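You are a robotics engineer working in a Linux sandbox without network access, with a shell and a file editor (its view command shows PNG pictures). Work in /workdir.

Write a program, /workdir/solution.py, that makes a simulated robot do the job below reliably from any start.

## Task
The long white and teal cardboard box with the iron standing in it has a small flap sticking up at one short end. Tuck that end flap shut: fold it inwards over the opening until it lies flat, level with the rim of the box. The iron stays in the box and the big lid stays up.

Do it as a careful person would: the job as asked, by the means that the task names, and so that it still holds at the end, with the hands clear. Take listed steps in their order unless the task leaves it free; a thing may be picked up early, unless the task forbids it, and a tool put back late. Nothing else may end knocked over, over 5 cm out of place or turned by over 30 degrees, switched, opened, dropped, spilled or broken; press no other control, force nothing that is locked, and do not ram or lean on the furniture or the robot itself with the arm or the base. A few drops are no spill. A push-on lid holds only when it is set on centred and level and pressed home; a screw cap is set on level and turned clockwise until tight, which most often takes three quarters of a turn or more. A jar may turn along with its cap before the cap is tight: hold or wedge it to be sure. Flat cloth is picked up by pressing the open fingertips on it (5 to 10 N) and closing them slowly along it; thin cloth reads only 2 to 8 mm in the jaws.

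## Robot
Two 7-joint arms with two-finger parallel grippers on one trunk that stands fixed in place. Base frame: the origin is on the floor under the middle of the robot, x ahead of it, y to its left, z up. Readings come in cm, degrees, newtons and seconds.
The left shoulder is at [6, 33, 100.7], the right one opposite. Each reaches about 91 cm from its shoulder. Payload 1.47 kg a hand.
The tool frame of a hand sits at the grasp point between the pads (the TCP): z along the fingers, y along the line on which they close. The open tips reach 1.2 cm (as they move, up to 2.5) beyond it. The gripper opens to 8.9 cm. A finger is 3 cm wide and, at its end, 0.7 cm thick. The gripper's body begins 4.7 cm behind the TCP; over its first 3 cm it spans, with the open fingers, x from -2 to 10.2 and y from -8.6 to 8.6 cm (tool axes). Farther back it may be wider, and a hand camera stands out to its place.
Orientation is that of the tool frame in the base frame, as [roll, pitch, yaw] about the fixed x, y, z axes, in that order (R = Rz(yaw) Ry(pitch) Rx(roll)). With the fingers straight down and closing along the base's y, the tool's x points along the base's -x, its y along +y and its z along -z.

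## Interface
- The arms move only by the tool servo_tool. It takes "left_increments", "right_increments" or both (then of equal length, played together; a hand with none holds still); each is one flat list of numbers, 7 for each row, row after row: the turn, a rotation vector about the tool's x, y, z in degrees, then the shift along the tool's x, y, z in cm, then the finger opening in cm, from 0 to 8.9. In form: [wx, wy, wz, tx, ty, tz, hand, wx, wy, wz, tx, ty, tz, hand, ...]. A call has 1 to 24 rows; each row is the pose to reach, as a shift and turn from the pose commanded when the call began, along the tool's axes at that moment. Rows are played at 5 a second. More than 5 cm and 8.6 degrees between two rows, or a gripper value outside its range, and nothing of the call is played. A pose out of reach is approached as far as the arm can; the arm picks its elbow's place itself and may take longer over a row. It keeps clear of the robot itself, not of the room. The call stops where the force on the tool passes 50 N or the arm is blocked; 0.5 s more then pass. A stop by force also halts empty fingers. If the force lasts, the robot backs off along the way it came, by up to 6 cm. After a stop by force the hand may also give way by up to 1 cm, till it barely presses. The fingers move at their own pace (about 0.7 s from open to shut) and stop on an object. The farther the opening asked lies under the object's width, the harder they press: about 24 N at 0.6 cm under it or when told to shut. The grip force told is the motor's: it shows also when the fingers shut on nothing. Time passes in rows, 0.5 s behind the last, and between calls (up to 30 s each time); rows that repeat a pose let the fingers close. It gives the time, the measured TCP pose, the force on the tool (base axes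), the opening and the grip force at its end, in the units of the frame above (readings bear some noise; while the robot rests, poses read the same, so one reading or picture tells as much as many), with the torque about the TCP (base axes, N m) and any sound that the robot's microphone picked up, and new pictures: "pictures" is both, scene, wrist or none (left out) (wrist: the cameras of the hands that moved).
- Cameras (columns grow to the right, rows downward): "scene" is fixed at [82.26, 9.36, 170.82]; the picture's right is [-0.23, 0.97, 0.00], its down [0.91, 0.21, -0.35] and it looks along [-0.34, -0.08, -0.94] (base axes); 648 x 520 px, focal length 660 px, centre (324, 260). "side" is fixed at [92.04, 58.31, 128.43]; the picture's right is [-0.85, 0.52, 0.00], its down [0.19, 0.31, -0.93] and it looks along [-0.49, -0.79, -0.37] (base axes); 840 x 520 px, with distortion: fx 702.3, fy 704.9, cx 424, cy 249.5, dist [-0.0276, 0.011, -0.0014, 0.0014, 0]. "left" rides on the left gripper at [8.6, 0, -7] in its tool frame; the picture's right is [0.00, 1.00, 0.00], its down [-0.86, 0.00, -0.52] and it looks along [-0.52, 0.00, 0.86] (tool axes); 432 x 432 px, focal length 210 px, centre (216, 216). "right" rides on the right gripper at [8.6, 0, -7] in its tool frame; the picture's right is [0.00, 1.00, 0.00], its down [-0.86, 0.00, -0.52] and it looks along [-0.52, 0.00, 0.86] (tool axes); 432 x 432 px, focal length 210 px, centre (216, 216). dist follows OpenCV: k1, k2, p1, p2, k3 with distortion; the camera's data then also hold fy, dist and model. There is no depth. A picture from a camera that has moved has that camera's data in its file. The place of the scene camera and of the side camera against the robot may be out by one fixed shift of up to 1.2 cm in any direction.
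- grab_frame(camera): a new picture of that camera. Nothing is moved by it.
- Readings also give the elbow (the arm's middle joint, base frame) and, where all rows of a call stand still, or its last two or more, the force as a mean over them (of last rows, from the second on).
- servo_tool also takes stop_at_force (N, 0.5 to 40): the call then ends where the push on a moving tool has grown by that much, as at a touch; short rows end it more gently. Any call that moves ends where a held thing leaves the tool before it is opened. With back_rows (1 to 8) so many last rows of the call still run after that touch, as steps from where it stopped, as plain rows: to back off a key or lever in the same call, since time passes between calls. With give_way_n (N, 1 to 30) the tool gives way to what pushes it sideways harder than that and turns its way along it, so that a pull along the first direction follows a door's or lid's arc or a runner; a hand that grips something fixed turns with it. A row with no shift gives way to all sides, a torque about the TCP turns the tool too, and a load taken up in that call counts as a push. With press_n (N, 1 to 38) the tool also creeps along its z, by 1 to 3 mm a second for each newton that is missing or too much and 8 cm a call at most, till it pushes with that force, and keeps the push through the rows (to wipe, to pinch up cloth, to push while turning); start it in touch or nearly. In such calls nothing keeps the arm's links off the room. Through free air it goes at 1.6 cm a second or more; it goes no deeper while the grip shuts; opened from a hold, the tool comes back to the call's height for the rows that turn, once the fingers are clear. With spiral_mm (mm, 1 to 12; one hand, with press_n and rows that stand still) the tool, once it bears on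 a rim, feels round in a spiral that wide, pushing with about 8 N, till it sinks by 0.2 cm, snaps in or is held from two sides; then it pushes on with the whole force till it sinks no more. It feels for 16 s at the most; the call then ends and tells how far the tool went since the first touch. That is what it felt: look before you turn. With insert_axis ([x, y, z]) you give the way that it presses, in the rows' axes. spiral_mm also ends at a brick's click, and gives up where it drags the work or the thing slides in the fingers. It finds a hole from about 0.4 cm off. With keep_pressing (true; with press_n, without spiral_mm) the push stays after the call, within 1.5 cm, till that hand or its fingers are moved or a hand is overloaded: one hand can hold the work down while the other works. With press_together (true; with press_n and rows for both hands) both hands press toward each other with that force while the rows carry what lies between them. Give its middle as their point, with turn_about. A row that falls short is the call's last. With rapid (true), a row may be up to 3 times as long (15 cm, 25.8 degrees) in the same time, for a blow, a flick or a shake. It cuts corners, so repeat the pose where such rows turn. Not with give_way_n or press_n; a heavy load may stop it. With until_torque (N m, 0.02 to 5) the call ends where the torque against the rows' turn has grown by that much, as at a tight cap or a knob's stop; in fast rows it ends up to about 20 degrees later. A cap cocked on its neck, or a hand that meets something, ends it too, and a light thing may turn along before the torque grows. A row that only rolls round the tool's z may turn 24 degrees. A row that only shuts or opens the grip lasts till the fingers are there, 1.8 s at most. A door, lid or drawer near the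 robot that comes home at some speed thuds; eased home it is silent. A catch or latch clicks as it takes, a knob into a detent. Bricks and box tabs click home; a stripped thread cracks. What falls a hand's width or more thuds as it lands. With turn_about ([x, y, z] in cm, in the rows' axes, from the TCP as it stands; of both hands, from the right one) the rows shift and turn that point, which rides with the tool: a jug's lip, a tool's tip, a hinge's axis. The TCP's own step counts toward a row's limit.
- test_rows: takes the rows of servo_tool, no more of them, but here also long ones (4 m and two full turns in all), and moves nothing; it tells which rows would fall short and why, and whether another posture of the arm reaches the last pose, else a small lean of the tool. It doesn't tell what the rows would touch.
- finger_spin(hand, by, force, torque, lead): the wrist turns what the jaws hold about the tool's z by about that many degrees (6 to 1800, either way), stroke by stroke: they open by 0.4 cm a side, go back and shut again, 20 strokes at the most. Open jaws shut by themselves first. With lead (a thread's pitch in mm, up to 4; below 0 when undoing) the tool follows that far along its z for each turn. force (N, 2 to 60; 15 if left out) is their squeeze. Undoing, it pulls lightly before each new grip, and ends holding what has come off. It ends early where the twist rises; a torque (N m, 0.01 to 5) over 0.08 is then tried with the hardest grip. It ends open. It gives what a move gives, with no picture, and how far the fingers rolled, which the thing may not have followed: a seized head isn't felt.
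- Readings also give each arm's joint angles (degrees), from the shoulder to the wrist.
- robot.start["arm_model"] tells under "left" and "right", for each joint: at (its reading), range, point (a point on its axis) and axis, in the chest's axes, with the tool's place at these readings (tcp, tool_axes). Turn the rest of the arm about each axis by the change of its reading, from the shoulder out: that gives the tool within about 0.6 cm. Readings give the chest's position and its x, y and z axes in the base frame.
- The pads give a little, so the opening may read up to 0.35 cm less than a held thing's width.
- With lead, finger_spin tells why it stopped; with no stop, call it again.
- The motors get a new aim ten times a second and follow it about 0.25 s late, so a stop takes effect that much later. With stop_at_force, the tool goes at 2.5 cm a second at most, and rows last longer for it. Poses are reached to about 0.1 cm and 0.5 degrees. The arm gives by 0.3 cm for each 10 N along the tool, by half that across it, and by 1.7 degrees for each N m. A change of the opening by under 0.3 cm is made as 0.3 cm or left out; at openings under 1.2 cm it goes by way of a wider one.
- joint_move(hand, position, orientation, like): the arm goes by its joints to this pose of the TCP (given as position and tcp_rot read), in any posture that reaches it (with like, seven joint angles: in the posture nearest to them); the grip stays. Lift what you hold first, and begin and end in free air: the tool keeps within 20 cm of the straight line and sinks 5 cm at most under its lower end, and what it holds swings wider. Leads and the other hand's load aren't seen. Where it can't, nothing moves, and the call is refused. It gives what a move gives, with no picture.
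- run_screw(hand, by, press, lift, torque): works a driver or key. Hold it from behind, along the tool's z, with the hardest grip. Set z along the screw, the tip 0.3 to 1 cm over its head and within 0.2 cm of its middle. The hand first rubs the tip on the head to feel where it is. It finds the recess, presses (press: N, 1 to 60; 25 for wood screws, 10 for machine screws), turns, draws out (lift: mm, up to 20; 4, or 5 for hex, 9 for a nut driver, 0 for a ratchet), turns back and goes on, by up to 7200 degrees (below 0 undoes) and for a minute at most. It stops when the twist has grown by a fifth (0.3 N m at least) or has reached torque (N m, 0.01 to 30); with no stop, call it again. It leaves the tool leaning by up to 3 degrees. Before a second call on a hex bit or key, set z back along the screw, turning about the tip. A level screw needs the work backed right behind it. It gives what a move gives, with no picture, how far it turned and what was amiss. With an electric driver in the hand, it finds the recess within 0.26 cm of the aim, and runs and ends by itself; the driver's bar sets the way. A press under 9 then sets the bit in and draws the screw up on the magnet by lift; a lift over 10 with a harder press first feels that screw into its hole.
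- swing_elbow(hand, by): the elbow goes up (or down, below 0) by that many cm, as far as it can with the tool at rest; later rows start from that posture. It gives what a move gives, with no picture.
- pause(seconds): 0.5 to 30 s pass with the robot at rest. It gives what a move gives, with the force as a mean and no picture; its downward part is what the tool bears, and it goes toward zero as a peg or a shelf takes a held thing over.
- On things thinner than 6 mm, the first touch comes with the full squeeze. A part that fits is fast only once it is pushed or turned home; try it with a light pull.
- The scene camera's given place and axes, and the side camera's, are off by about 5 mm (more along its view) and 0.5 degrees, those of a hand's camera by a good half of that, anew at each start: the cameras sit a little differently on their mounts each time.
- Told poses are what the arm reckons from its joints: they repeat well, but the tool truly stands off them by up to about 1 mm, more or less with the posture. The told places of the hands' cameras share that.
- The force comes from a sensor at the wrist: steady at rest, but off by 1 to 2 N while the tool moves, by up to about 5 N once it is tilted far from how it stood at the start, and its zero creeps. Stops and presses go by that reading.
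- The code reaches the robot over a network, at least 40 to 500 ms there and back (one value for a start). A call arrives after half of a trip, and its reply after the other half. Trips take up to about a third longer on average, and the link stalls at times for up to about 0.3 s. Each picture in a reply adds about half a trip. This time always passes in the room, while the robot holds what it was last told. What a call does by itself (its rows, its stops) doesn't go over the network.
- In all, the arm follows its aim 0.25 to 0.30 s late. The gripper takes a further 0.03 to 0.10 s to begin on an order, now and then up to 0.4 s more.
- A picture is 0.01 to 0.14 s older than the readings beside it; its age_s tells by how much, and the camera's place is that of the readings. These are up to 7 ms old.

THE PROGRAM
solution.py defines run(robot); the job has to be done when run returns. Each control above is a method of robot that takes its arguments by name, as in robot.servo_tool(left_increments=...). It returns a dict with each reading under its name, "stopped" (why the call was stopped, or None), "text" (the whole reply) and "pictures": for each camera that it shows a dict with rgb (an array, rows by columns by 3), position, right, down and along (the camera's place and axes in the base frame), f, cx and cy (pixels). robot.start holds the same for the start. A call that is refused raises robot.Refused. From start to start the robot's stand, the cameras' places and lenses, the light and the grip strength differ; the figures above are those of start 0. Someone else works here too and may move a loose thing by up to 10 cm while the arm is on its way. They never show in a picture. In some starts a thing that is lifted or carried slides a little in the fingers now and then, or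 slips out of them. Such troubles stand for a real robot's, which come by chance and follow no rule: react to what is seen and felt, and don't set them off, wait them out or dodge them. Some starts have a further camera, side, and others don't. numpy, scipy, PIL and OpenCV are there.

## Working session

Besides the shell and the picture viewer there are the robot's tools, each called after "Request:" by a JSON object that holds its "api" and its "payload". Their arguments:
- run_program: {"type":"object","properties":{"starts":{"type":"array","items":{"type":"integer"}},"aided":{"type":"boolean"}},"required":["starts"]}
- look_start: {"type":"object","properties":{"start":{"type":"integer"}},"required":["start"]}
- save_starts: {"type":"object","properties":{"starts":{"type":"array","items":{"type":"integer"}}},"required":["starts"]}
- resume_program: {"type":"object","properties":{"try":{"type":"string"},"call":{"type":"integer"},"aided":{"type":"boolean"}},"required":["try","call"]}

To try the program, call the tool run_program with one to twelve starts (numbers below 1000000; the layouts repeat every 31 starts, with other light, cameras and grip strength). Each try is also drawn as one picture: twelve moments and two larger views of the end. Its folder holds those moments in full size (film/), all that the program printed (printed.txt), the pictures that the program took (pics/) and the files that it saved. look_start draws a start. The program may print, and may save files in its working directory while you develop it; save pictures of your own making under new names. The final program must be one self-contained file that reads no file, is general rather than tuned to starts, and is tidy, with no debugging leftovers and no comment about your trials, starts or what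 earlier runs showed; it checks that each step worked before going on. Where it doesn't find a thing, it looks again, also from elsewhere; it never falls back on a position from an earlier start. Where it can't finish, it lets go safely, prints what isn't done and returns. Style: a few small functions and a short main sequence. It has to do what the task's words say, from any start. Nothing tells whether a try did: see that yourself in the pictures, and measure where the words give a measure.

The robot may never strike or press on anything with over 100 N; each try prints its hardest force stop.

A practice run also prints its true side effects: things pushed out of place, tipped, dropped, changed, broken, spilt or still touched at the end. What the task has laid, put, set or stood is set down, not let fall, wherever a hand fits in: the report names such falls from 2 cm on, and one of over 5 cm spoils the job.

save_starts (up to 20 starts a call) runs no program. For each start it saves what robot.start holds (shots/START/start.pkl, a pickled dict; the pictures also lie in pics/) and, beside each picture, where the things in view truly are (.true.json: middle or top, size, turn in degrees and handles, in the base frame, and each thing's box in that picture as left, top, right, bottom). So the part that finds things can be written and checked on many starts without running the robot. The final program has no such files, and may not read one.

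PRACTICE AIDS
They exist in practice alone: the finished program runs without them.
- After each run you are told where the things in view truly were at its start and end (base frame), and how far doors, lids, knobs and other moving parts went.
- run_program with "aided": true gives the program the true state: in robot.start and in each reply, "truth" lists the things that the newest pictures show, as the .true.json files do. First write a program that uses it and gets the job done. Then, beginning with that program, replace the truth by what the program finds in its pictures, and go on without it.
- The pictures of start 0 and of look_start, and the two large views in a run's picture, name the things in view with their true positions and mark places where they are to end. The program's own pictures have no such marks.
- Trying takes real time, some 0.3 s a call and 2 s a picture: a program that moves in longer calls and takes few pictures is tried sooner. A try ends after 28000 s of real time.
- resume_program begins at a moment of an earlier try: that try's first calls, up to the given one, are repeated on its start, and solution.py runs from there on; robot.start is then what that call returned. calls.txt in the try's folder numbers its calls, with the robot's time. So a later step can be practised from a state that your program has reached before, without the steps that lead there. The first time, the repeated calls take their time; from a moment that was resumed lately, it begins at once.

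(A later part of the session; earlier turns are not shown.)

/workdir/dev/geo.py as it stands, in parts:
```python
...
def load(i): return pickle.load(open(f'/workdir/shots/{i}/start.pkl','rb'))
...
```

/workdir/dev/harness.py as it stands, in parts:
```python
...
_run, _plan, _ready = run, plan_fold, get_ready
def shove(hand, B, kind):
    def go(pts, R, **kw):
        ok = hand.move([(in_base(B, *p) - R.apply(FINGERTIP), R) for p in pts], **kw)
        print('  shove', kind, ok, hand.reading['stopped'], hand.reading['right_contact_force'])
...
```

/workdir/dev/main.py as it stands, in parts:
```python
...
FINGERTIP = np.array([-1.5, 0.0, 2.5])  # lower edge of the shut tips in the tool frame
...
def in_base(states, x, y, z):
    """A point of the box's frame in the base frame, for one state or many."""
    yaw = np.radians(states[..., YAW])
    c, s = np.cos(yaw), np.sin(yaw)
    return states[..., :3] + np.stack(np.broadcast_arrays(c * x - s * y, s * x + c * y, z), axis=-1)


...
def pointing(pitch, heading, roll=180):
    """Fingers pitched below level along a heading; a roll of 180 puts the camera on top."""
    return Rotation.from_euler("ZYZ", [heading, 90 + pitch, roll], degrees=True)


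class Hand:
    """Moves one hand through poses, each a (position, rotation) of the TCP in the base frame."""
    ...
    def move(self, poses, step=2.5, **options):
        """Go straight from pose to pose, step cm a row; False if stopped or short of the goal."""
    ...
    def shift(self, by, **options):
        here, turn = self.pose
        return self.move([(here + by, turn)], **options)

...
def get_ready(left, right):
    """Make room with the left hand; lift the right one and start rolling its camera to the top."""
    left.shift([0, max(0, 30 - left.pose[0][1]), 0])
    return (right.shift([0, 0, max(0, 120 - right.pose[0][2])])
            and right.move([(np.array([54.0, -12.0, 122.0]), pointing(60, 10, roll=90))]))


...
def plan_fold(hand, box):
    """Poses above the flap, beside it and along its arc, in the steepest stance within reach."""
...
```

```bash
cd /workdir && cat dev/main.py && ls dev runs && cat dev/harness.py
```

```text
"""Fold the end flap of the iron's box flat with the shut fingertips of the right hand.

The hand's camera finds the box by fitting its outline to pairs of pictures. The fingertips
then follow an arc round the flap's hinge and ease the flap down until they feel its stop.
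"""
import itertools

import cv2
import numpy as np
from scipy.spatial.transform import Rotation

# Lengths are in cm, angles in degrees. The box's frame has its origin at the middle of the
# flap's hinge, x across the box towards the lid, y along it towards the iron and z up.
# A box's state is [x, y, z, yaw, lid angle, flap angle]; lid and flap are shut at 0.
YAW, LID, FLAP = 3, 4, 5
LENGTH, HALF_WIDTH, RIM = 32.8, 7.5, -0.2
LID_HINGE, LID_DEPTH, LID_CORNER, LID_UP = 7.7, 15.0, 2.2, 100.0
FLAP_HALF_WIDTH, FLAP_DEPTH, FLAP_WIDEST = 6.8, 9.0, 150
PARTS = ("body", "lid", "flap")

SHOULDER = np.array([6.0, -33.0])
WORKSPACE = np.array([80.0, 0.0, 90.0, 0.0]), (24, 36, 15, 40)  # middle and span of x, y, z, yaw
NEARBY = (12, 12, 3, 24)                # spans searched round a box that has been seen
LOOKOUTS = ((60, -3, 122, 15), (60, 10, 128, 35), (60, -18, 126, 0), (52, -6, 118, 15))  # x, y, z, heading
FINGERTIP = np.array([-1.5, 0.0, 2.5])  # lower edge of the shut tips in the tool frame
PUSH_RADIUS = 6.5                       # from the hinge to where the tips bear on the flap
STANCES = ((45, -2.0), (35, -3.5), (25, -5.0))  # tool pitch and place on the hinge, by growing reach
FLAT = 3.0                              # largest flap angle that counts as level with the rim
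MIN_FIT = 0.4                           # least support in a picture for the box to count as seen
ROUNDS = 7


# ---------------------------------------------------------------- seeing

def in_base(states, x, y, z):
    """A point of the box's frame in the base frame, for one state or many."""
    yaw = np.radians(states[..., YAW])
    c, s = np.cos(yaw), np.sin(yaw)
    return states[..., :3] + np.stack(np.broadcast_arrays(c * x - s * y, s * x + c * y, z), axis=-1)


def outline(states, part):
    """A part's edges as (start, end, pieces); seen from the robot, brown card lies on their left."""
    if part == "body":
        near, far = (in_base(states, -HALF_WIDTH, y, RIM) for y in (0, LENGTH))
        return [(far, near, 6), (near, in_base(states, HALF_WIDTH, 0, RIM), 2),
                (in_base(states, -HALF_WIDTH / 2, LENGTH, RIM), far, 1)]
    angle = np.radians(states[..., LID if part == "lid" else FLAP])
    c, s = np.cos(angle), np.sin(angle)
    if part == "lid":
        side = LID_DEPTH - LID_CORNER
        p = [in_base(states, LID_HINGE - r * c, y, r * s) for y, r in
             ((0.2, 0), (0.2, side), (LID_CORNER, LID_DEPTH), (LENGTH - LID_CORNER, LID_DEPTH),
              (LENGTH - 0.2, side), (LENGTH - 0.2, 0))]
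        return [(p[0], p[1], 3), (p[2], p[3], 5), (p[4], p[5], 2)]
    p = [in_base(states, side * FLAP_HALF_WIDTH, r * c, r * s + 0.1) for side, r in
         ((1, 0), (1, FLAP_DEPTH), (-1, FLAP_DEPTH), (-1, 0))]
    return [(p[0], p[1], 2), (p[1], p[2], 4), (p[2], p[3], 2)]


class View:
    """A hand camera's picture as log lightness and brownness, so gain and cast drop out of contrasts."""

    def __init__(self, picture):
        self.origin = np.asarray(picture["position"], float)
        self.axes = np.array([picture["right"], picture["down"], picture["along"]], float)
        self.focal = picture["f"]
        self.centre = np.array([picture["cx"], picture["cy"]]) - 0.5
        r, g, b = np.moveaxis(np.log(picture["rgb"].astype(np.float32) + 12), 2, 0)
        self.colours = np.dstack([(r + g + b) / 3, 2 * (r - b)])
        self.blurred = {}

    def project(self, points):
        q = (points - self.origin) @ self.axes.T
        return (self.focal * q[..., :2] / np.maximum(q[..., 2:], 1.0) + self.centre).astype(np.float32)

    def shows(self, pixels):
        """Whether pixels lie in the picture and off the wedge that the shut fingers cover."""
        across, down = np.moveaxis(pixels - self.centre, -1, 0)
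        hidden = (down > 0.1 * self.focal) & (np.abs(across) < 0.8 * down)
        return (np.abs(across) < self.centre[0] - 3) & (np.abs(down) < self.centre[1] - 3) & ~hidden

    def sample(self, pixels, blur):
        if blur not in self.blurred:
            self.blurred[blur] = cv2.GaussianBlur(self.colours, (0, 0), blur)
        return cv2.remap(self.blurred[blur], pixels, None, cv2.INTER_LINEAR, borderMode=cv2.BORDER_REPLICATE)

    def support(self, states, part, blur):
        """For each state, how clearly (0 to 1) each piece of the part's outline shows as an edge."""
        clear = []
        for start, end, pieces in outline(states, part):
            a, b = self.project(start)[:, None], self.project(end)[:, None]
            length = np.linalg.norm(b - a, axis=-1, keepdims=True) + 1e-3
            left = blur * (b - a)[..., ::-1] * np.float32([1, -1]) / length
            pixels = a + (b - a) * (np.arange(4 * pieces, dtype=np.float32)[:, None] + 0.5) / (4 * pieces)
            step = self.sample(pixels + left, blur) - self.sample(pixels - left, blur)
            lighter, browner = np.moveaxis(step.reshape(len(states), pieces, 4, 2).mean(axis=2), -1, 0)
            contrast = np.hypot(lighter, browner) if part == "flap" else np.maximum(browner - lighter, 0)
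            clear.append(self.shows(pixels[:, 2::4]) * contrast / (contrast + 0.25))
        return np.hstack(clear)


def fit(views, states, parts, blur):
    """How well (0 to 1) each state explains the pictures."""
    chunks = np.array_split(states, len(states) // 5000 + 1)
    return np.concatenate([np.hstack([view.support(chunk, part, blur) for view in views for part in parts])
                           .mean(axis=1) for chunk in chunks])


def around(state, spans, strides):
    """A grid of states round the given one; spans and strides apply to its first entries."""
    axes = [[value] for value in state]
    for i, (span, stride) in enumerate(zip(spans, strides)):
        axes[i] = state[i] + stride * np.arange(-(span // stride), span // stride + 1)
    return np.stack(np.meshgrid(*axes), axis=-1).reshape(-1, len(state))


def climb(views, state, parts, strides, blurs):
    """Hill-climb from coarse to fine; strides gives each entry's step per pixel of blur."""
    moves = np.array(list(itertools.product(*[(0, -s, s) if s else (0,) for s in strides])))
    for blur, share in itertools.product(blurs, (1, 0.5)):
        for _ in range(8):
            states = state + blur * share * moves
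            best = np.argmax(fit(views, states, parts, blur))
            if best == 0:
                break
            state = states[best]
    return state


def refine(views, state):
    """Settle the box's place, try the flap at every angle, then settle everything together."""
    state = climb(views, state, ("body", "lid"), (0.15, 0.15, 0.15, 0.6, 0, 0), (6, 3))
    states = np.array([[*state[:FLAP], angle] for angle in range(FLAP_WIDEST + 1)])
    state = states[np.argmax(fit(views, states, ("flap",), 2))]
    return climb(views, state, PARTS, (0.1, 0.1, 0.1, 0.3, 0.5, 0.8), (2, 1))


def locate(views, middle, spans):
    """The state of the box within spans of middle, or None unless every picture bears it out."""
    states = around([*middle[:LID], LID_UP, 0.0], spans, (2, 2, 3, 8))
    fits = fit(views, states, ("body", "lid"), 6)
    found = []
    for _ in range(6):
        state = states[np.argmax(fits)]
        found.append(refine(views, state))
        fits[(np.abs(states - state)[:, :LID] < (5, 5, 7, 17)).all(axis=1)] = 0
    box = found[np.argmax(fit(views, np.array(found), PARTS, 2))]
    return box if min(fit([view], box[None], PARTS, 2)[0] for view in views) > MIN_FIT else None


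def still_there(view, box):
    """Whether the box fits this picture better where it was than anywhere it could have been moved to."""
    states = around(box, NEARBY[:2], (0.4, 0.4))
    return np.linalg.norm(states[np.argmax(fit([view], states, PARTS, 4))] - box) < 1.5


# ---------------------------------------------------------------- moving

def pointing(pitch, heading, roll=180):
    """Fingers pitched below level along a heading; a roll of 180 puts the camera on top."""
    return Rotation.from_euler("ZYZ", [heading, 90 + pitch, roll], degrees=True)


class Hand:
    """Moves one hand through poses, each a (position, rotation) of the TCP in the base frame."""

    def __init__(self, robot, side, opening):
        self.robot, self.side, self.opening, self.reading = robot, side, opening, robot.start

    @property
    def pose(self):
        return (np.array(self.reading[f"{self.side}_position"]),
                Rotation.from_euler("xyz", self.reading[f"{self.side}_tcp_rot"], degrees=True))

    def rows(self, poses):
        here, turn = self.pose
        rows = [[*(turn.inv() * r).as_rotvec(degrees=True), *turn.inv().apply(p - here), self.opening]
                for p, r in poses]
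        return {f"{self.side}_increments": np.ravel(rows).tolist()}

    def reaches(self, poses):
        return "fall short" not in self.robot.test_rows(**self.rows(poses))["text"]

    def move(self, poses, step=2.5, **options):
        """Go straight from pose to pose, step cm a row; False if stopped or short of the goal."""
        way = []
        for (p, r), (q, s) in zip([self.pose, *poses], poses):
            turn = (r.inv() * s).as_rotvec()
            count = int(max(np.linalg.norm(q - p) / step, np.degrees(np.linalg.norm(turn)) / 7)) + 1
            way += [(p + (q - p) * k, r * Rotation.from_rotvec(turn * k)) for k in np.arange(1, count + 1) / count]
        for first in range(0, len(way), 24):
            part = way[first:first + 24]
            self.reading = self.robot.servo_tool(**self.rows(part), pictures="none", **options)
            if self.reading["stopped"] or np.linalg.norm(self.pose[0] - part[-1][0]) > 1.0:
                return False
        return True

    def shift(self, by, **options):
        here, turn = self.pose
        return self.move([(here + by, turn)], **options)

    def look(self):
        self.reading = self.robot.pause(seconds=0.5)
        return View(self.robot.grab_frame(camera=self.side)["pictures"][self.side])

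    def look_from(self, places, rotation):
        """One view from each place, or from as near to it as the hand gets."""
        views = []
        for place in places:
            self.move([(np.array(place, float), rotation)])
            views.append(self.look())
        return views


# ---------------------------------------------------------------- the job

def get_ready(left, right):
    """Make room with the left hand; lift the right one and start rolling its camera to the top."""
    left.shift([0, max(0, 30 - left.pose[0][1]), 0])
    return (right.shift([0, 0, max(0, 120 - right.pose[0][2])])
            and right.move([(np.array([54.0, -12.0, 122.0]), pointing(60, 10, roll=90))]))


def find_box(hand, lookouts):
    """Search the space in front of the robot, from one lookout after another."""
    for x, y, z, heading in itertools.islice(lookouts, len(LOOKOUTS)):
        views = hand.look_from([(x, y - 9, z), (x, y + 9, z)], pointing(40, heading))
        box = locate(views, *WORKSPACE)
        if box is not None:
            return box
    return None


def inspect(hand, box):
    """Measure the box afresh from close by, with the hand clear above it."""
    places = [in_base(box, -17, y, 20) for y in (10, -4)]
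    return locate(hand.look_from(places, pointing(40, 20 + box[YAW] / 2)), box, NEARBY)


def plan_fold(hand, box):
    """Poses above the flap, beside it and along its arc, in the steepest stance within reach."""
    dx, dy = box[:2] - SHOULDER
    heading = np.clip(np.degrees(np.arctan2(dy, dx)), box[YAW] + 28, box[YAW] + 50)
    first = min(box[FLAP] + 35, 180)
    side = max(first, 100)
    for pitch, x in STANCES:
        rotation = pointing(pitch, heading)

        def tips_at(angle, radius):
            y, z = radius * np.cos(np.radians(angle)), radius * np.sin(np.radians(angle))
            return in_base(box, x, y, z) - rotation.apply(FINGERTIP), rotation

        beside = tips_at(side, FLAP_DEPTH + 4)
        above = np.array([*beside[0][:2], box[2] + 19]), rotation
        arc = [tips_at(angle, PUSH_RADIUS) for angle in np.linspace(first, 13, 12)]
        if hand.reaches([above, beside, *arc, tips_at(-8, PUSH_RADIUS)]):
            return above, beside, arc
    return None


def press_flat(hand, box):
    """Ease the flap down to its stop; True if that is felt at the level of the rim."""
    hand.shift([0, 0, -2.8], step=0.06, stop_at_force=3)
    here, rotation = hand.pose
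    height = here[2] + rotation.apply(FINGERTIP)[2] - box[2]
    print(f"press ended {height:+.2f} cm from the rim")
    return bool(hand.reading["stopped"]) and abs(height) < 1.2


def fold(hand, box):
    """One go at the flap; the hand ends clear above it. Returns what went wrong, or None."""
    plan = plan_fold(hand, box)
    if plan is None:
        return "the flap is out of reach"
    above, beside, arc = plan
    if not hand.move([above]):
        return "the hand did not get above the flap"
    trouble = None
    if not hand.move([beside], stop_at_force=6):
        trouble = "the hand did not get beside the flap"
    elif not still_there(hand.look(), box):
        trouble = "the box has been moved"
    else:
        if not hand.move(arc, step=0.5, stop_at_force=10):
            trouble = "the flap did not give way"
        elif not press_flat(hand, box):
            trouble = "the flap's stop was not felt at the rim"
        hand.move([beside], step=1.5)
    hand.move([above])
    return trouble


def shut_flap(hand):
    """Look and fold in turn until the flap is seen to lie flat. Returns what is amiss, or None."""
    box, trouble, lookouts = None, None, itertools.cycle(LOOKOUTS)
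    for _ in range(ROUNDS):
        before = box if box is not None else find_box(hand, lookouts)
        if before is None:
            return "the box was not found"
        box = inspect(hand, before)
        if box is None or np.linalg.norm(box[:3] - before[:3]) > 2.5:
            trouble = "the box was not where it had been seen"
        elif box[FLAP] < FLAT:
            print(f"Done: the flap lies at {box[FLAP]:.0f} degrees, the lid stands at {box[LID]:.0f}.")
            return None
        else:
            print(f"The flap stands at {box[FLAP]:.0f} degrees, its hinge at {box[:3].round(1)}.")
            trouble = fold(hand, box)
        if trouble:
            print(f"Looking again: {trouble}.")
    return trouble or "the flap was not seen to stay flat"


def run(robot):
    left, right = Hand(robot, "left", 8.9), Hand(robot, "right", 0.0)
    try:
        trouble = shut_flap(right) if get_ready(left, right) else "the right hand could not move out"
    except robot.Refused as refusal:
        trouble = f"a move was refused ({refusal})"
        right.shift([0, 0, 10], stop_at_force=6)
    if trouble:
        print(f"The flap is not tucked shut: {trouble}.")
dev:
c1.png
c2.png
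c3.png
common.py
crop.py
data.py
geo.py
harness.py
m.png
m_scene.png
m_side.png
m_wrist.png
main.py
montage.py
ov.py
t1.py
t2.py
t3.py
t4.py
t5.py
v1.py
vision.py

runs:
002_start1
005_start2
006_start0
006_start1
006_start11
006_start22
006_start3
006_start40
006_start53
006_start65
006_start77
006_start88
006_start9
006_start99
007_start101
007_start105
007_start110
008_start6
008_start7
008_start8
009_start7


# ---- practice harness
_run, _plan, _ready = run, plan_fold, get_ready
def shove(hand, B, kind):
    def go(pts, R, **kw):
        ok = hand.move([(in_base(B, *p) - R.apply(FINGERTIP), R) for p in pts], **kw)
        print('  shove', kind, ok, hand.reading['stopped'], hand.reading['right_contact_force'])
    if kind == 'pull':
        R = pointing(55, 25); go([(-3, 9, 20), (-3, 9, -2)], R); go([(-14, 9, -2)], R, step=.6); go([(-12, 9, 0), (-12, 9, 20)], R)
    if kind == 'front':
        R = pointing(35, 25); go([(-13, 9, 18), (-13, 9, -5)], R); go([(-3.5, 9, -5)], R, step=.6); go([(-13, 9, -5), (-13, 9, 20)], R)
    if kind == 'end':
        R = pointing(35, 50); go([(-3, -9, 18), (-3, -9, -8)], R); go([(-3, 6, -8)], R, step=.6); go([(-3, -5, -8), (-3, -5, 20)], R)
    if kind == 'back':
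        R = pointing(50, 10); go([(-2, 7, 18), (-2, 7, -1.5)], R); go([(-2, -7, -1.5)], R, step=.6); go([(-2, -4, 2), (-2, -4, 20)], R)
    if kind == 'wide':
        R = pointing(45, 15); go([(-2, 4, 18), (-2, 4, 6)], R); go([(-2, -1, 6), (-2, -4.2, 3.6)], R, step=.6); go([(-2, -4, 20)], R)
    r = hand.robot.grab_frame(camera='right')
    print('  truth', [(t['name'], t['centre'], t.get('now', t.get('yaw')), t.get('pivot')) for t in r['truth'] if t['name'] in ('iron box', 'iron box flap')])
    hand.move([(in_base(B, -17, -4, 22), pointing(40, 20))])
def run(robot):
    global plan_fold, get_ready
    H = [t for t in robot.start['truth'] if t['name'] == 'iron box flap'][0]['pivot']
    B = np.array([*H, 0, 100, 110.]); kind, when = CASES[(round(H[0]), round(H[1]))]; done = []
    def plan_fold(hand, box):
        p = _plan(hand, box)
        if when == 'mid' and not done:
            done.append(1); shove(hand, B, kind)
        if p: print('  pitch', np.degrees(np.arcsin(-p[0][1].apply([0, 0, 1])[2])).round(), 'box', box.round(1))
        return p
    def get_ready(l, r):
        ok = _ready(l, r)
        if when == 'pre':
            r.move([(np.array([60, -12, 122.]), pointing(40, 15))]); shove(r, B, kind)
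        return ok
    _run(robot)
```

View /workdir/runs/009_start7/side_b.png

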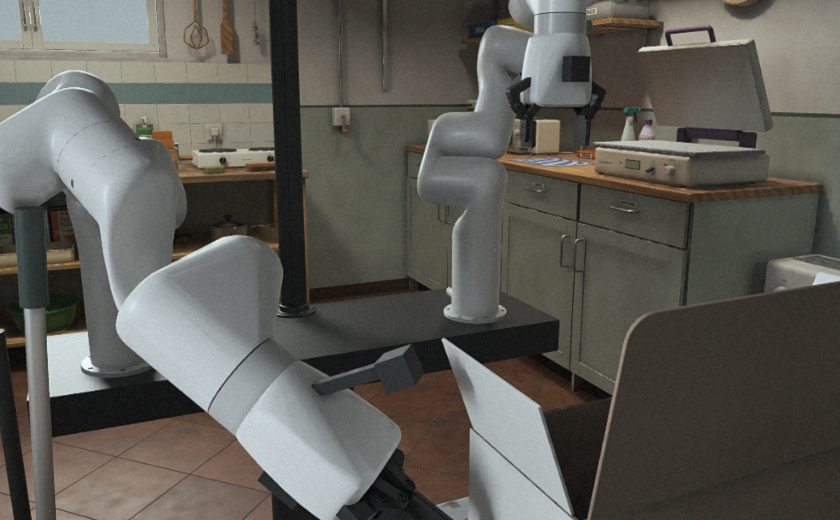

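```bash
cd /workdir && ls runs/009_start7 runs/007_start101 runs/007_start101/* | head -80; cat runs/007_start101/calls.txt | cut -c1-260 | head -60; cat shots/1/pics/*scene*.true.json | head -c 3500
```

```text
runs/007_start101/calls.txt
runs/007_start101/film.png
runs/007_start101/printed.txt
runs/007_start101/solution.py

runs/007_start101:
calls.txt
film
film.png
pics
printed.txt
solution.py

runs/007_start101/film:
00_0s.png
01_6s.png
02_13s.png
03_20s.png
04_25s.png
05_33s.png
06_40s.png
07_45s.png
08_50s.png
09_56s.png
10_62s.png
11_67s.png

runs/007_start101/pics:
000_left.json
000_left.png
000_right.json
000_right.png
000_scene.json
000_scene.png
000_side.json
000_side.png
007_right.json
007_right.png
011_right.json
011_right.png
015_right.json
015_right.png
018_right.json
018_right.png
025_right.json
025_right.png
039_right.json
039_right.png
042_right.json
042_right.png

runs/009_start7:
calls.txt
film
film.png
pics
printed.txt
side_a.png
side_b.png
side_c.png
solution.py
1 2.0 s servo_tool
2 3.0 s servo_tool
3 6.3 s servo_tool
4 9.5 s servo_tool
5 10.5 s pause
6 10.6 s grab_frame
7 12.9 s servo_tool
8 13.9 s pause
9 14.0 s grab_frame
10 19.8 s servo_tool
11 20.9 s pause
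12 20.9 s grab_frame
13 23.7 s servo_tool
14 24.8 s pause
15 24.8 s grab_frame
16 26.5 s test_rows
17 28.6 s servo_tool
18 32.8 s servo_tool
19 33.8 s pause
20 33.9 s grab_frame
21 39.5 s servo_tool
22 44.9 s servo_tool
23 50.3 s servo_tool
24 53.1 s servo_tool
25 56.3 s servo_tool
26 58.5 s servo_tool
27 62.1 s servo_tool
28 63.2 s pause
29 63.2 s grab_frame
30 65.9 s servo_tool
31 67.0 s pause
32 67.0 s grab_frame
{"time_s": 0.0, "things": [{"name": "iron box flap", "centre": [85.0, -8.0, 94.5], "moves": "turns", "axis": [1.0, 0.0, 0.0], "pivot": [85.0, -6.4, 90.3], "now": 110.0, "shut_open": [0.0, 150.0], "box": [409, 388, 485, 448]}]}
```

View /workdir/runs/009_start7/side_a.png

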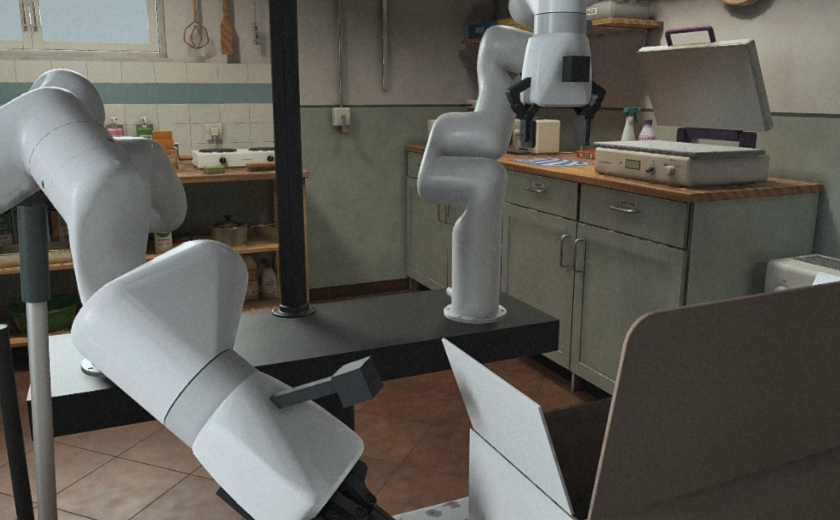

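```bash
cd /workdir && for s in $(seq 0 12); do echo -n "$s: "; ls shots/$s/pics | grep -c side.png | tr '\n' ' '; python3 -c "
import json,glob
for f in glob.glob('shots/$s/pics/*.true.json'):
    t=[x for x in json.load(open(f))['things'] if x['name']=='iron box flap']
    if t: print(t[0]['pivot']); break
"; done
cp dev/main.py solution.py && cat >> solution.py <<'EOF'


_move = Hand.move
_n = [0]
def _dbg(self, poses, step=2.5, **o):
    ok = _move(self, poses, step, **o)
    if self.side == 'right':
        r = self.reading
        print('move', _n[0], ok, r['stopped'], np.round(r['right_position'], 1), 'elbow', r['right_elbow'], 'q', r['right_joint angles'])
        if r['right_position'][2] < 105:
            from PIL import Image
            for cam in ('side', 'scene'):
                try:
                    Image.fromarray(self.robot.grab_frame(camera=cam)['pictures'][cam]['rgb']).save(f'dbg_{cam}_{_n[0]}.png')
                except Exception as e:
                    print(e)
        _n[0] += 1
    return ok
Hand.move = _dbg
EOF
```

```text
0: 1 [80.0, -1.4, 90.3]
1: 1 [85.0, -6.4, 90.3]
2: 1 [85.0, -1.4, 90.3]
3: 1 [80.0, -1.4, 90.3]
4: 1 [85.0, -6.4, 90.3]
5: 1 [85.0, -1.4, 90.3]
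6: 1 [80.0, -1.4, 90.3]
7: 1 [85.0, -6.4, 90.3]
8: 1 [85.0, -1.4, 90.3]
9: 1 [80.0, -1.4, 90.3]
10: 1 [85.0, -6.4, 90.3]
11: 1 [85.0, -1.4, 90.3]
12: 1 [80.0, -1.4, 90.3]
```

Request:
{"api": "run_program", "payload": {"starts": [7], "aided": true}}

```text
start 7: the program ran to its end; ended at 71 s after 39 calls; force stops 0; side effects: none; picture: runs/010_start7/film.png
truly, at the start (base frame, cm): iron box flap middle [85.0, -8.0, 94.5], turned to 110.0 degrees (shut 0.0, open 150.0)
truly, at the end (base frame, cm): iron box flap middle [85.0, -1.9, 90.4], turned to -0.0 degrees (shut 0.0, open 150.0); iron box lid middle [94.1, 10.0, 97.7], turned to 100.1 degrees (shut 0.0, open 110.0); ironing board middle [84.4, -13.6, 74.3], turned -90.0 degrees; iron box middle [85.0, 10.0, 83.3], turned -90.0 degrees; iron dial middle [84.8, 19.4, 86.7], turned to 180.0 degrees (shut 0.0, open 180.0); cordless iron middle [84.8, 19.4, 90.4], turned 19.0 degrees; clothes peg jaw middle [85.4, -32.4, 77.1], turned to -0.0 degrees (shut 0.0, open 18.0); clothes peg middle [85.7, -33.2, 77.1], turned 35.0 degrees; clothes peg jaw middle [86.8, -34.0, 78.1], turned to -0.0 degrees (shut 0.0, open 18.0); clothes peg middle [86.4, -34.8, 78.1], turned -13.0 degrees; clothes peg middle [86.2, -33.9, 77.1], turned -145.0 degrees
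truly, parts that move: iron box flap turns from 0 (shut) to 150 (open) degrees: 110 at the start, -0 to 110 on the way, -0 at the end; iron box lid turns from 0 (shut) to 110 (open) degrees: 100 at the start, 100 to 100.1 on the way, 100.1 at the end; iron dial turns from 0 (shut) to 180 (open) degrees: 180 at the start, 180 to 180 on the way, 180 at the end; clothes peg jaw turns from 0 (shut) to 18 (open) degrees: -0 at the start, -0 to -0 on the way, -0 at the end; clothes peg jaw turns from 0 (shut) to 18 (open) degrees: -0 at the start, -0 to -0 on the way, -0 at the end; clothes peg jaw turns from 0 (shut) to 18 (open) degrees: -0 at the start, -0 to -0 on the way, -0 at the end; clothes peg jaw turns from 0 (shut) to 18 (open) degrees: -0 at the start, -0 to -0 on the way, -0 at the end; clothes peg jaw turns from 0 (shut) to 18 (open) degrees: -0 at the start, -0 to -0 on the way, -0 at the end
move 0 True None [ 36.6 -14.  120. ] elbow [5.3, -38.21, 129.99] q [60.5, -18.9, -21.2, 95.5, -6.9, 102.1, -141.0]
move 1 True None [ 54.  -12.1 122. ] elbow [6.79, -34.2, 130.42] q [45.0, -10.4, -15.8, 97.0, -13.1, 65.1, -68.5]
move 2 True None [ 59.9 -12.  121.9] elbow [5.51, -34.09, 130.41] q [30.8, -12.0, -7.5, 111.8, -14.6, 30.8, 16.8]
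move 3 True None [ 60.    6.1 122.1] elbow [13.1, -27.32, 129.02] q [36.1, 7.6, 4.8, 87.8, -31.1, 41.7, 40.9]
move 4 True None [ 68.    4.  109.9] elbow [18.09, -25.61, 126.89] q [31.9, 18.3, -0.7, 94.5, -25.2, 19.5, 31.3]
move 5 True None [ 67.9  -9.9 109.8] elbow [14.01, -30.3, 129.2] q [14.7, 6.4, 5.8, 111.9, -3.7, 11.7, 3.4]
The flap stands at 111 degrees, its hinge at [84.9 -6.1 90. ].
move 6 True None [ 82.3 -17.2 109. ] elbow [26.58, -31.7, 122.1] q [0.3, 34.1, 13.4, 70.1, 11.1, 33.9, -26.2]
move 7 True None [ 82.3 -17.2 100.1] elbow [27.69, -32.1, 121.0] q [-1.4, 37.1, 15.7, 80.3, 13.2, 21.2, -30.8]
move 8 True None [82.2 -0.1 94.3] elbow [30.4, -23.38, 114.8] q [20.7, 51.5, 3.7, 64.9, 5.0, 19.3, -10.5]
move 9 False stopped in row 24 (right hand): the force on the tool changed by as much as was asked; the commanded pose now lies on the row's line, as far along as the tool got [82.2 -0.1 93.2] elbow [30.6, -23.41, 114.49] q [20.6, 52.3, 3.9, 65.3, 5.0, 18.1, -10.7]
press ended +0.36 cm from the rim
move 10 True None [ 82.3 -17.1 100.1] elbow [27.8, -32.29, 121.0] q [-2.3, 37.3, 17.0, 80.3, 11.5, 21.2, -29.9]
move 11 True None [ 82.2 -17.2 109. ] elbow [26.6, -31.89, 122.1] q [-0.8, 34.0, 15.1, 70.6, 9.6, 33.6, -25.3]
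move 12 True None [ 67.9   3.9 109.9] elbow [17.6, -24.99, 126.9] q [36.8, 18.1, -6.4, 94.9, -21.5, 19.1, 28.8]
move 13 True None [ 67.8 -10.  110. ] elbow [13.81, -30.11, 129.29] q [20.1, 6.1, 0.3, 112.0, -0.7, 12.0, 0.8]
Done: the flap lies at 1 degrees, the lid stands at 99.
```

```bash
cd /workdir && ls runs/010_start7 && python3 -c "
from PIL import Image
ims=[Image.open(f'runs/010_start7/dbg_side_{i}.png') for i in (7,9)]
m=Image.new('RGB',(840,1040))
for k,i in enumerate(ims): m.paste(i,(0,520*k))
m.save('dev/m.png')"
```

```text
calls.txt
dbg_scene_10.png
dbg_scene_7.png
dbg_scene_8.png
dbg_scene_9.png
dbg_side_10.png
dbg_side_7.png
dbg_side_8.png
dbg_side_9.png
film
film.png
pics
printed.txt
solution.py
```

View /workdir/dev/m.png

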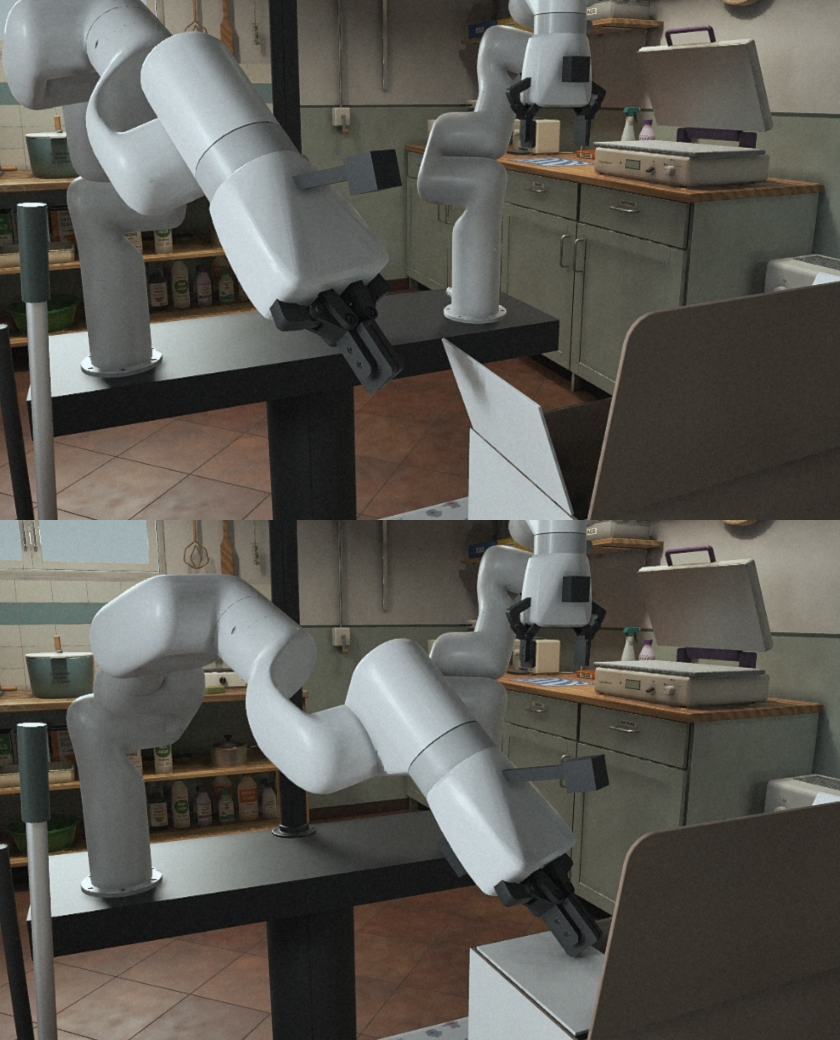

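```bash
cd /workdir && python3 - <<'EOF'
s=open('dev/harness.py').read()
s=s.replace("R = pointing(55, 25); go([(-3, 9, 20), (-3, 9, -2)], R); go([(-14, 9, -2)], R, step=.6); go([(-12, 9, 0), (-12, 9, 20)], R)",
"R = pointing(45, 25); go([(-1, 12, 20), (-1, 12, -2)], R); go([(-12, 12, -2)], R, step=.6); go([(-9, 12, 0), (-9, 12, 20)], R)")
s=s.replace("    r = hand.robot.grab_frame(camera='right')\n",
"""    if kind == 'far':
        L = LEFT[0]; L.opening = 0.0
        L.shift([0, 0, 8]); L.move([(np.array([54.0, 36.0, 122.0]), pointing(60, -10, roll=270))])
        R = pointing(40, -15)
        for pts, st in (([(-1, 42, 20), (-1, 42, -7)], 2.5), ([(-1, 25, -7)], .6), ([(-1, 32, -7), (-1, 32, 22), (-25, 42, 30)], 2.5)):
            ok = L.move([(in_base(B, *p) - R.apply(FINGERTIP), R) for p in pts], step=st)
            print('  far', ok, L.reading['stopped'], L.reading['left_contact_force'])
    r = hand.robot.grab_frame(camera='right')
""")
s=s.replace("        ok = _ready(l, r)\n","        ok = _ready(l, r); LEFT.append(l)\n")
s=s.replace("def shove(","LEFT = []\ndef shove(")
open('dev/harness.py','w').write(s)
EOF
cat dev/main.py dev/harness.py > solution.py && echo "CASES={(80,-1):('front','mid'),(85,-6):('far','mid'),(85,-1):('pull','mid')}" >> solution.py
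```

```text
(no output)
```

Request:
{"api": "run_program", "payload": {"starts": [6,7,8], "aided": true}}

```text
start 6: the program ran to its end; ended at 103 s after 55 calls; force stops 0; side effects: none; picture: runs/011_start6/film.png
truly, at the start (base frame, cm): iron box flap middle [80.0, -3.0, 94.5], turned to 110.0 degrees (shut 0.0, open 150.0)
truly, at the end (base frame, cm): iron box flap middle [86.9, 3.1, 90.4], turned to -0.0 degrees (shut 0.0, open 150.0); iron box lid middle [93.1, 16.7, 97.7], turned to 100.1 degrees (shut 0.0, open 110.0); ironing board middle [79.5, -8.6, 74.3], turned -90.0 degrees; clothes peg jaw middle [80.4, -27.4, 77.1], turned to -0.0 degrees (shut 0.0, open 18.0); iron box middle [84.3, 14.7, 83.3], turned -77.0 degrees; clothes peg jaw middle [81.8, -28.9, 78.1], turned to -0.0 degrees (shut 0.0, open 18.0); clothes peg middle [80.7, -28.2, 77.1], turned 35.0 degrees; clothes peg middle [81.4, -29.7, 78.1], turned -13.0 degrees; clothes peg middle [81.2, -28.9, 77.1], turned -145.0 degrees; clothes peg jaw middle [81.6, -29.8, 77.1], turned to -0.0 degrees (shut 0.0, open 18.0); clothes peg jaw middle [82.5, -30.3, 77.1], turned to -0.0 degrees (shut 0.0, open 18.0); clothes peg jaw middle [88.7, -26.9, 77.1], turned to -0.0 degrees (shut 0.0, open 18.0); clothes peg middle [82.8, -31.1, 77.1], turned 34.0 degrees; iron dial middle [82.0, 23.9, 86.7], turned to 180.0 degrees (shut 0.0, open 180.0); clothes peg middle [88.9, -27.8, 77.1], turned 27.0 degrees; clothes peg jaw middle [89.9, -28.7, 78.1], turned to -0.0 degrees (shut 0.0, open 18.0)
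truly, parts that move: iron box flap turns from 0 (shut) to 150 (open) degrees: 110 at the start, -0 to 110 on the way, -0 at the end; iron box lid turns from 0 (shut) to 110 (open) degrees: 100 at the start, 100 to 100.1 on the way, 100.1 at the end; iron dial turns from 0 (shut) to 180 (open) degrees: 180 at the start, 180 to 180 on the way, 180 at the end; clothes peg jaw turns from 0 (shut) to 18 (open) degrees: -0 at the start, -0 to -0 on the way, -0 at the end; clothes peg jaw turns from 0 (shut) to 18 (open) degrees: -0 at the start, -0 to -0 on the way, -0 at the end; wide desk drawer slides from 0 (shut) to 400 (open) mm: 0 at the start, 0 to 0 on the way, 0 at the end; clothes peg jaw turns from 0 (shut) to 18 (open) degrees: -0 at the start, -0 to -0 on the way, -0 at the end; clothes peg jaw turns from 0 (shut) to 18 (open) degrees: -0 at the start, -0 to -0 on the way, -0 at the end
The flap stands at 109 degrees, its hinge at [79.5 -1.3 90.2].
  shove front True None [0.1, 0.0, 0.1]
  shove front True None [-4.0, -2.6, 0.6]
  shove front True None [0.1, 0.5, 0.0]
  truth [('iron box flap', [88.2, -2.9, 94.5], 110.0, [87.9, -1.3, 90.3]), ('iron box', [84.3, 14.7, 83.3], -77.0, None)]
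  pitch 45.0 box [ 7.950e+01 -1.300e+00  9.020e+01 -1.000e-01  1.000e+02  1.094e+02]
Looking again: the box has been moved.
Looking again: the box was not where it had been seen.
The flap stands at 113 degrees, its hinge at [87.5 -1.  90.1].
  pitch 35.0 box [ 87.5  -1.   90.1  13.  101.2 112.6]
press ended +0.30 cm from the rim
Done: the flap lies at -0 degrees, the lid stands at 100.

start 7: the program ran to its end; ended at 123 s after 81 calls; force stops 0; side effects: iron box was pushed out of place; picture: runs/011_start7/film.png
truly, at the start (base frame, cm): iron box flap middle [85.0, -8.0, 94.5], turned to 110.0 degrees (shut 0.0, open 150.0)
truly, at the end (base frame, cm): iron box flap middle [99.1, -14.3, 94.5], turned to 110.0 degrees (shut 0.0, open 150.0); tablet tub lid middle [111.5, -34.8, 94.2], turned -90.0 degrees; clothes peg jaw middle [86.8, -34.0, 78.1], turned to -0.0 degrees (shut 0.0, open 18.0); clothes peg middle [86.4, -34.8, 78.1], turned -13.0 degrees; clothes peg jaw middle [85.4, -32.4, 77.1], turned to -0.0 degrees (shut 0.0, open 18.0); clothes peg middle [85.7, -33.2, 77.1], turned 35.0 degrees; clothes peg middle [86.2, -33.9, 77.1], turned -145.0 degrees; iron box lid middle [99.7, 5.8, 97.7], turned to 100.0 degrees (shut 0.0, open 110.0); clothes peg jaw middle [86.5, -34.8, 77.1], turned to -0.0 degrees (shut 0.0, open 18.0); clothes peg jaw middle [94.9, -33.8, 78.1], turned to -0.0 degrees (shut 0.0, open 18.0); clothes peg jaw middle [87.5, -35.3, 77.1], turned to -0.0 degrees (shut 0.0, open 18.0); clothes peg jaw middle [93.7, -31.9, 77.1], turned to -0.0 degrees (shut 0.0, open 18.0); clothes peg middle [94.3, -34.4, 78.1], turned -29.0 degrees; clothes peg middle [87.8, -36.2, 77.1], turned 34.0 degrees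; clothes peg middle [93.9, -32.8, 77.1], turned 27.0 degrees; clothes peg middle [94.3, -33.6, 77.1], turned -152.0 degrees
truly, parts that move: iron box flap turns from 0 (shut) to 150 (open) degrees: 110 at the start, 110 to 110 on the way, 110 at the end; iron box lid turns from 0 (shut) to 110 (open) degrees: 100 at the start, 100 to 100 on the way, 100 at the end; iron dial turns from 0 (shut) to 180 (open) degrees: 180 at the start, 180 to 180 on the way, 180 at the end; clothes peg jaw turns from 0 (shut) to 18 (open) degrees: -0 at the start, -0 to -0 on the way, -0 at the end; clothes peg jaw turns from 0 (shut) to 18 (open) degrees: -0 at the start, -0 to -0 on the way, -0 at the end; top desk drawer slides from 0 (shut) to 400 (open) mm: 0 at the start, 0 to 0 on the way, 0 at the end; contact plate of the iron dock slides from 0 (shut) to 4 (open) mm: -0 at the start, -0 to -0 on the way, -0 at the end; clothes peg jaw turns from 0 (shut) to 18 (open) degrees: -0 at the start, -0 to -0 on the way, -0 at the end
The flap stands at 111 degrees, its hinge at [85.  -6.1 89.9].
  far True None [0.0, -0.6, 0.6]
  far True None [-1.5, 4.3, 1.6]
  far True None [0.1, -0.3, 0.8]
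  truth [('iron box flap', [99.1, -14.3, 94.5], 110.0, [98.4, -12.9, 90.3]), ('iron box', [91.5, 2.0, 83.3], -65.0, None)]
  pitch 45.0 box [ 8.500e+01 -6.100e+00  8.990e+01  1.000e-01  1.015e+02  1.108e+02]
Looking again: the box has been moved.
Looking again: the box was not where it had been seen.
The flap stands at 111 degrees, its hinge at [ 98.5 -12.8  90.1].
Looking again: the flap is out of reach.
The flap stands at 113 degrees, its hinge at [ 98.2 -12.6  90.1].
Looking again: the flap is out of reach.
The flap stands at 112 degrees, its hinge at [ 98.3 -12.6  90.1].
Looking again: the flap is out of reach.
The flap stands at 114 degrees, its hinge at [ 98.1 -12.5  90.1].
Looking again: the flap is out of reach.
The flap stands at 113 degrees, its hinge at [ 98.3 -12.5  90.1].
Looking again: the flap is out of reach.
The flap is not tucked shut: the flap is out of reach.

start 8: the program ran to its end; ended at 83 s after 37 calls; force stops 0; side effects: none; picture: runs/011_start8/film.png
truly, at the start (base frame, cm): iron box flap middle [85.0, -3.0, 94.5], turned to 110.0 degrees (shut 0.0, open 150.0)
truly, at the end (base frame, cm): iron box flap middle [85.0, 3.1, 90.4], turned to -0.0 degrees (shut 0.0, open 150.0); iron box lid middle [94.1, 15.0, 97.7], turned to 100.1 degrees (shut 0.0, open 110.0); ironing board middle [84.4, -8.6, 74.3], turned -90.0 degrees; iron box middle [85.0, 15.0, 83.3], turned -90.0 degrees; iron dial middle [84.8, 24.4, 86.7], turned to 180.0 degrees (shut 0.0, open 180.0); cordless iron middle [84.9, 24.4, 90.4], turned 19.0 degrees; clothes peg jaw middle [85.4, -27.4, 77.1], turned to -0.0 degrees (shut 0.0, open 18.0); clothes peg middle [85.7, -28.2, 77.1], turned 35.0 degrees; clothes peg jaw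 middle [86.8, -29.0, 78.1], turned to -0.0 degrees (shut 0.0, open 18.0); clothes peg middle [86.4, -29.8, 78.1], turned -13.0 degrees; clothes peg middle [86.2, -28.9, 77.1], turned -145.0 degrees
truly, parts that move: iron box flap turns from 0 (shut) to 150 (open) degrees: 110 at the start, -0 to 110 on the way, -0 at the end; iron box lid turns from 0 (shut) to 110 (open) degrees: 100 at the start, 100 to 100.1 on the way, 100.1 at the end; iron dial turns from 0 (shut) to 180 (open) degrees: 180 at the start, 180 to 180 on the way, 180 at the end; clothes peg jaw turns from 0 (shut) to 18 (open) degrees: -0 at the start, -0 to -0 on the way, -0 at the end; clothes peg jaw turns from 0 (shut) to 18 (open) degrees: -0 at the start, -0 to -0 on the way, -0 at the end; wide desk drawer slides from 0 (shut) to 400 (open) mm: 0 at the start, 0 to 0 on the way, 0 at the end; clothes peg jaw turns from 0 (shut) to 18 (open) degrees: -0 at the start, -0 to -0 on the way, -0 at the end; clothes peg jaw turns from 0 (shut) to 18 (open) degrees: -0 at the start, -0 to -0 on the way, -0 at the end
The flap stands at 111 degrees, its hinge at [85.2 -0.9 90.1].
  shove pull False None [-0.7, 0.3, 0.9]
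  shove pull True None [-0.3, 0.3, 0.3]
  shove pull True None [-0.4, 0.6, 0.4]
  truth [('iron box flap', [85.0, -3.0, 94.5], 110.0, [85.0, -1.4, 90.3]), ('iron box', [85.0, 15.0, 83.3], -90.0, None)]
  pitch 45.0 box [ 8.520e+01 -9.000e-01  9.010e+01 -1.000e-01  1.012e+02  1.106e+02]
press ended +0.37 cm from the rim
Done: the flap lies at 0 degrees, the lid stands at 100.
```

```bash
cd /workdir && cp dev/main.py solution.py && cat >> solution.py <<'EOF'


def run(robot):
    global STANCES
    left, right = Hand(robot, "left", 8.9), Hand(robot, "right", 0.0)
    get_ready(left, right)
    right.move([(np.array([60., -12, 122]), pointing(40, 15))])
    right.move([(np.array([68., -10, 110]), pointing(40, 20))])
    allst = ((45, -2.0), (35, -3.5), (25, -5.0), (15, -5.5), (8, -5.5))
    for hx, hy in ((95, -6.4), (95, -1.4), (92, 5.6), (85, 8.6), (90, -1.4), (92, -13.4), (85, -16.4), (70, -1.4), (73, 5.6), (80, 8.6), (75, -12)):
        out = []
        for st in allst:
            STANCES = (st,)
            out.append(int(plan_fold(right, np.array([hx, hy, 90.3, 0, 100, 110.]))is not None))
        print(hx, hy, out)
EOF
```

```text
(no output)
```

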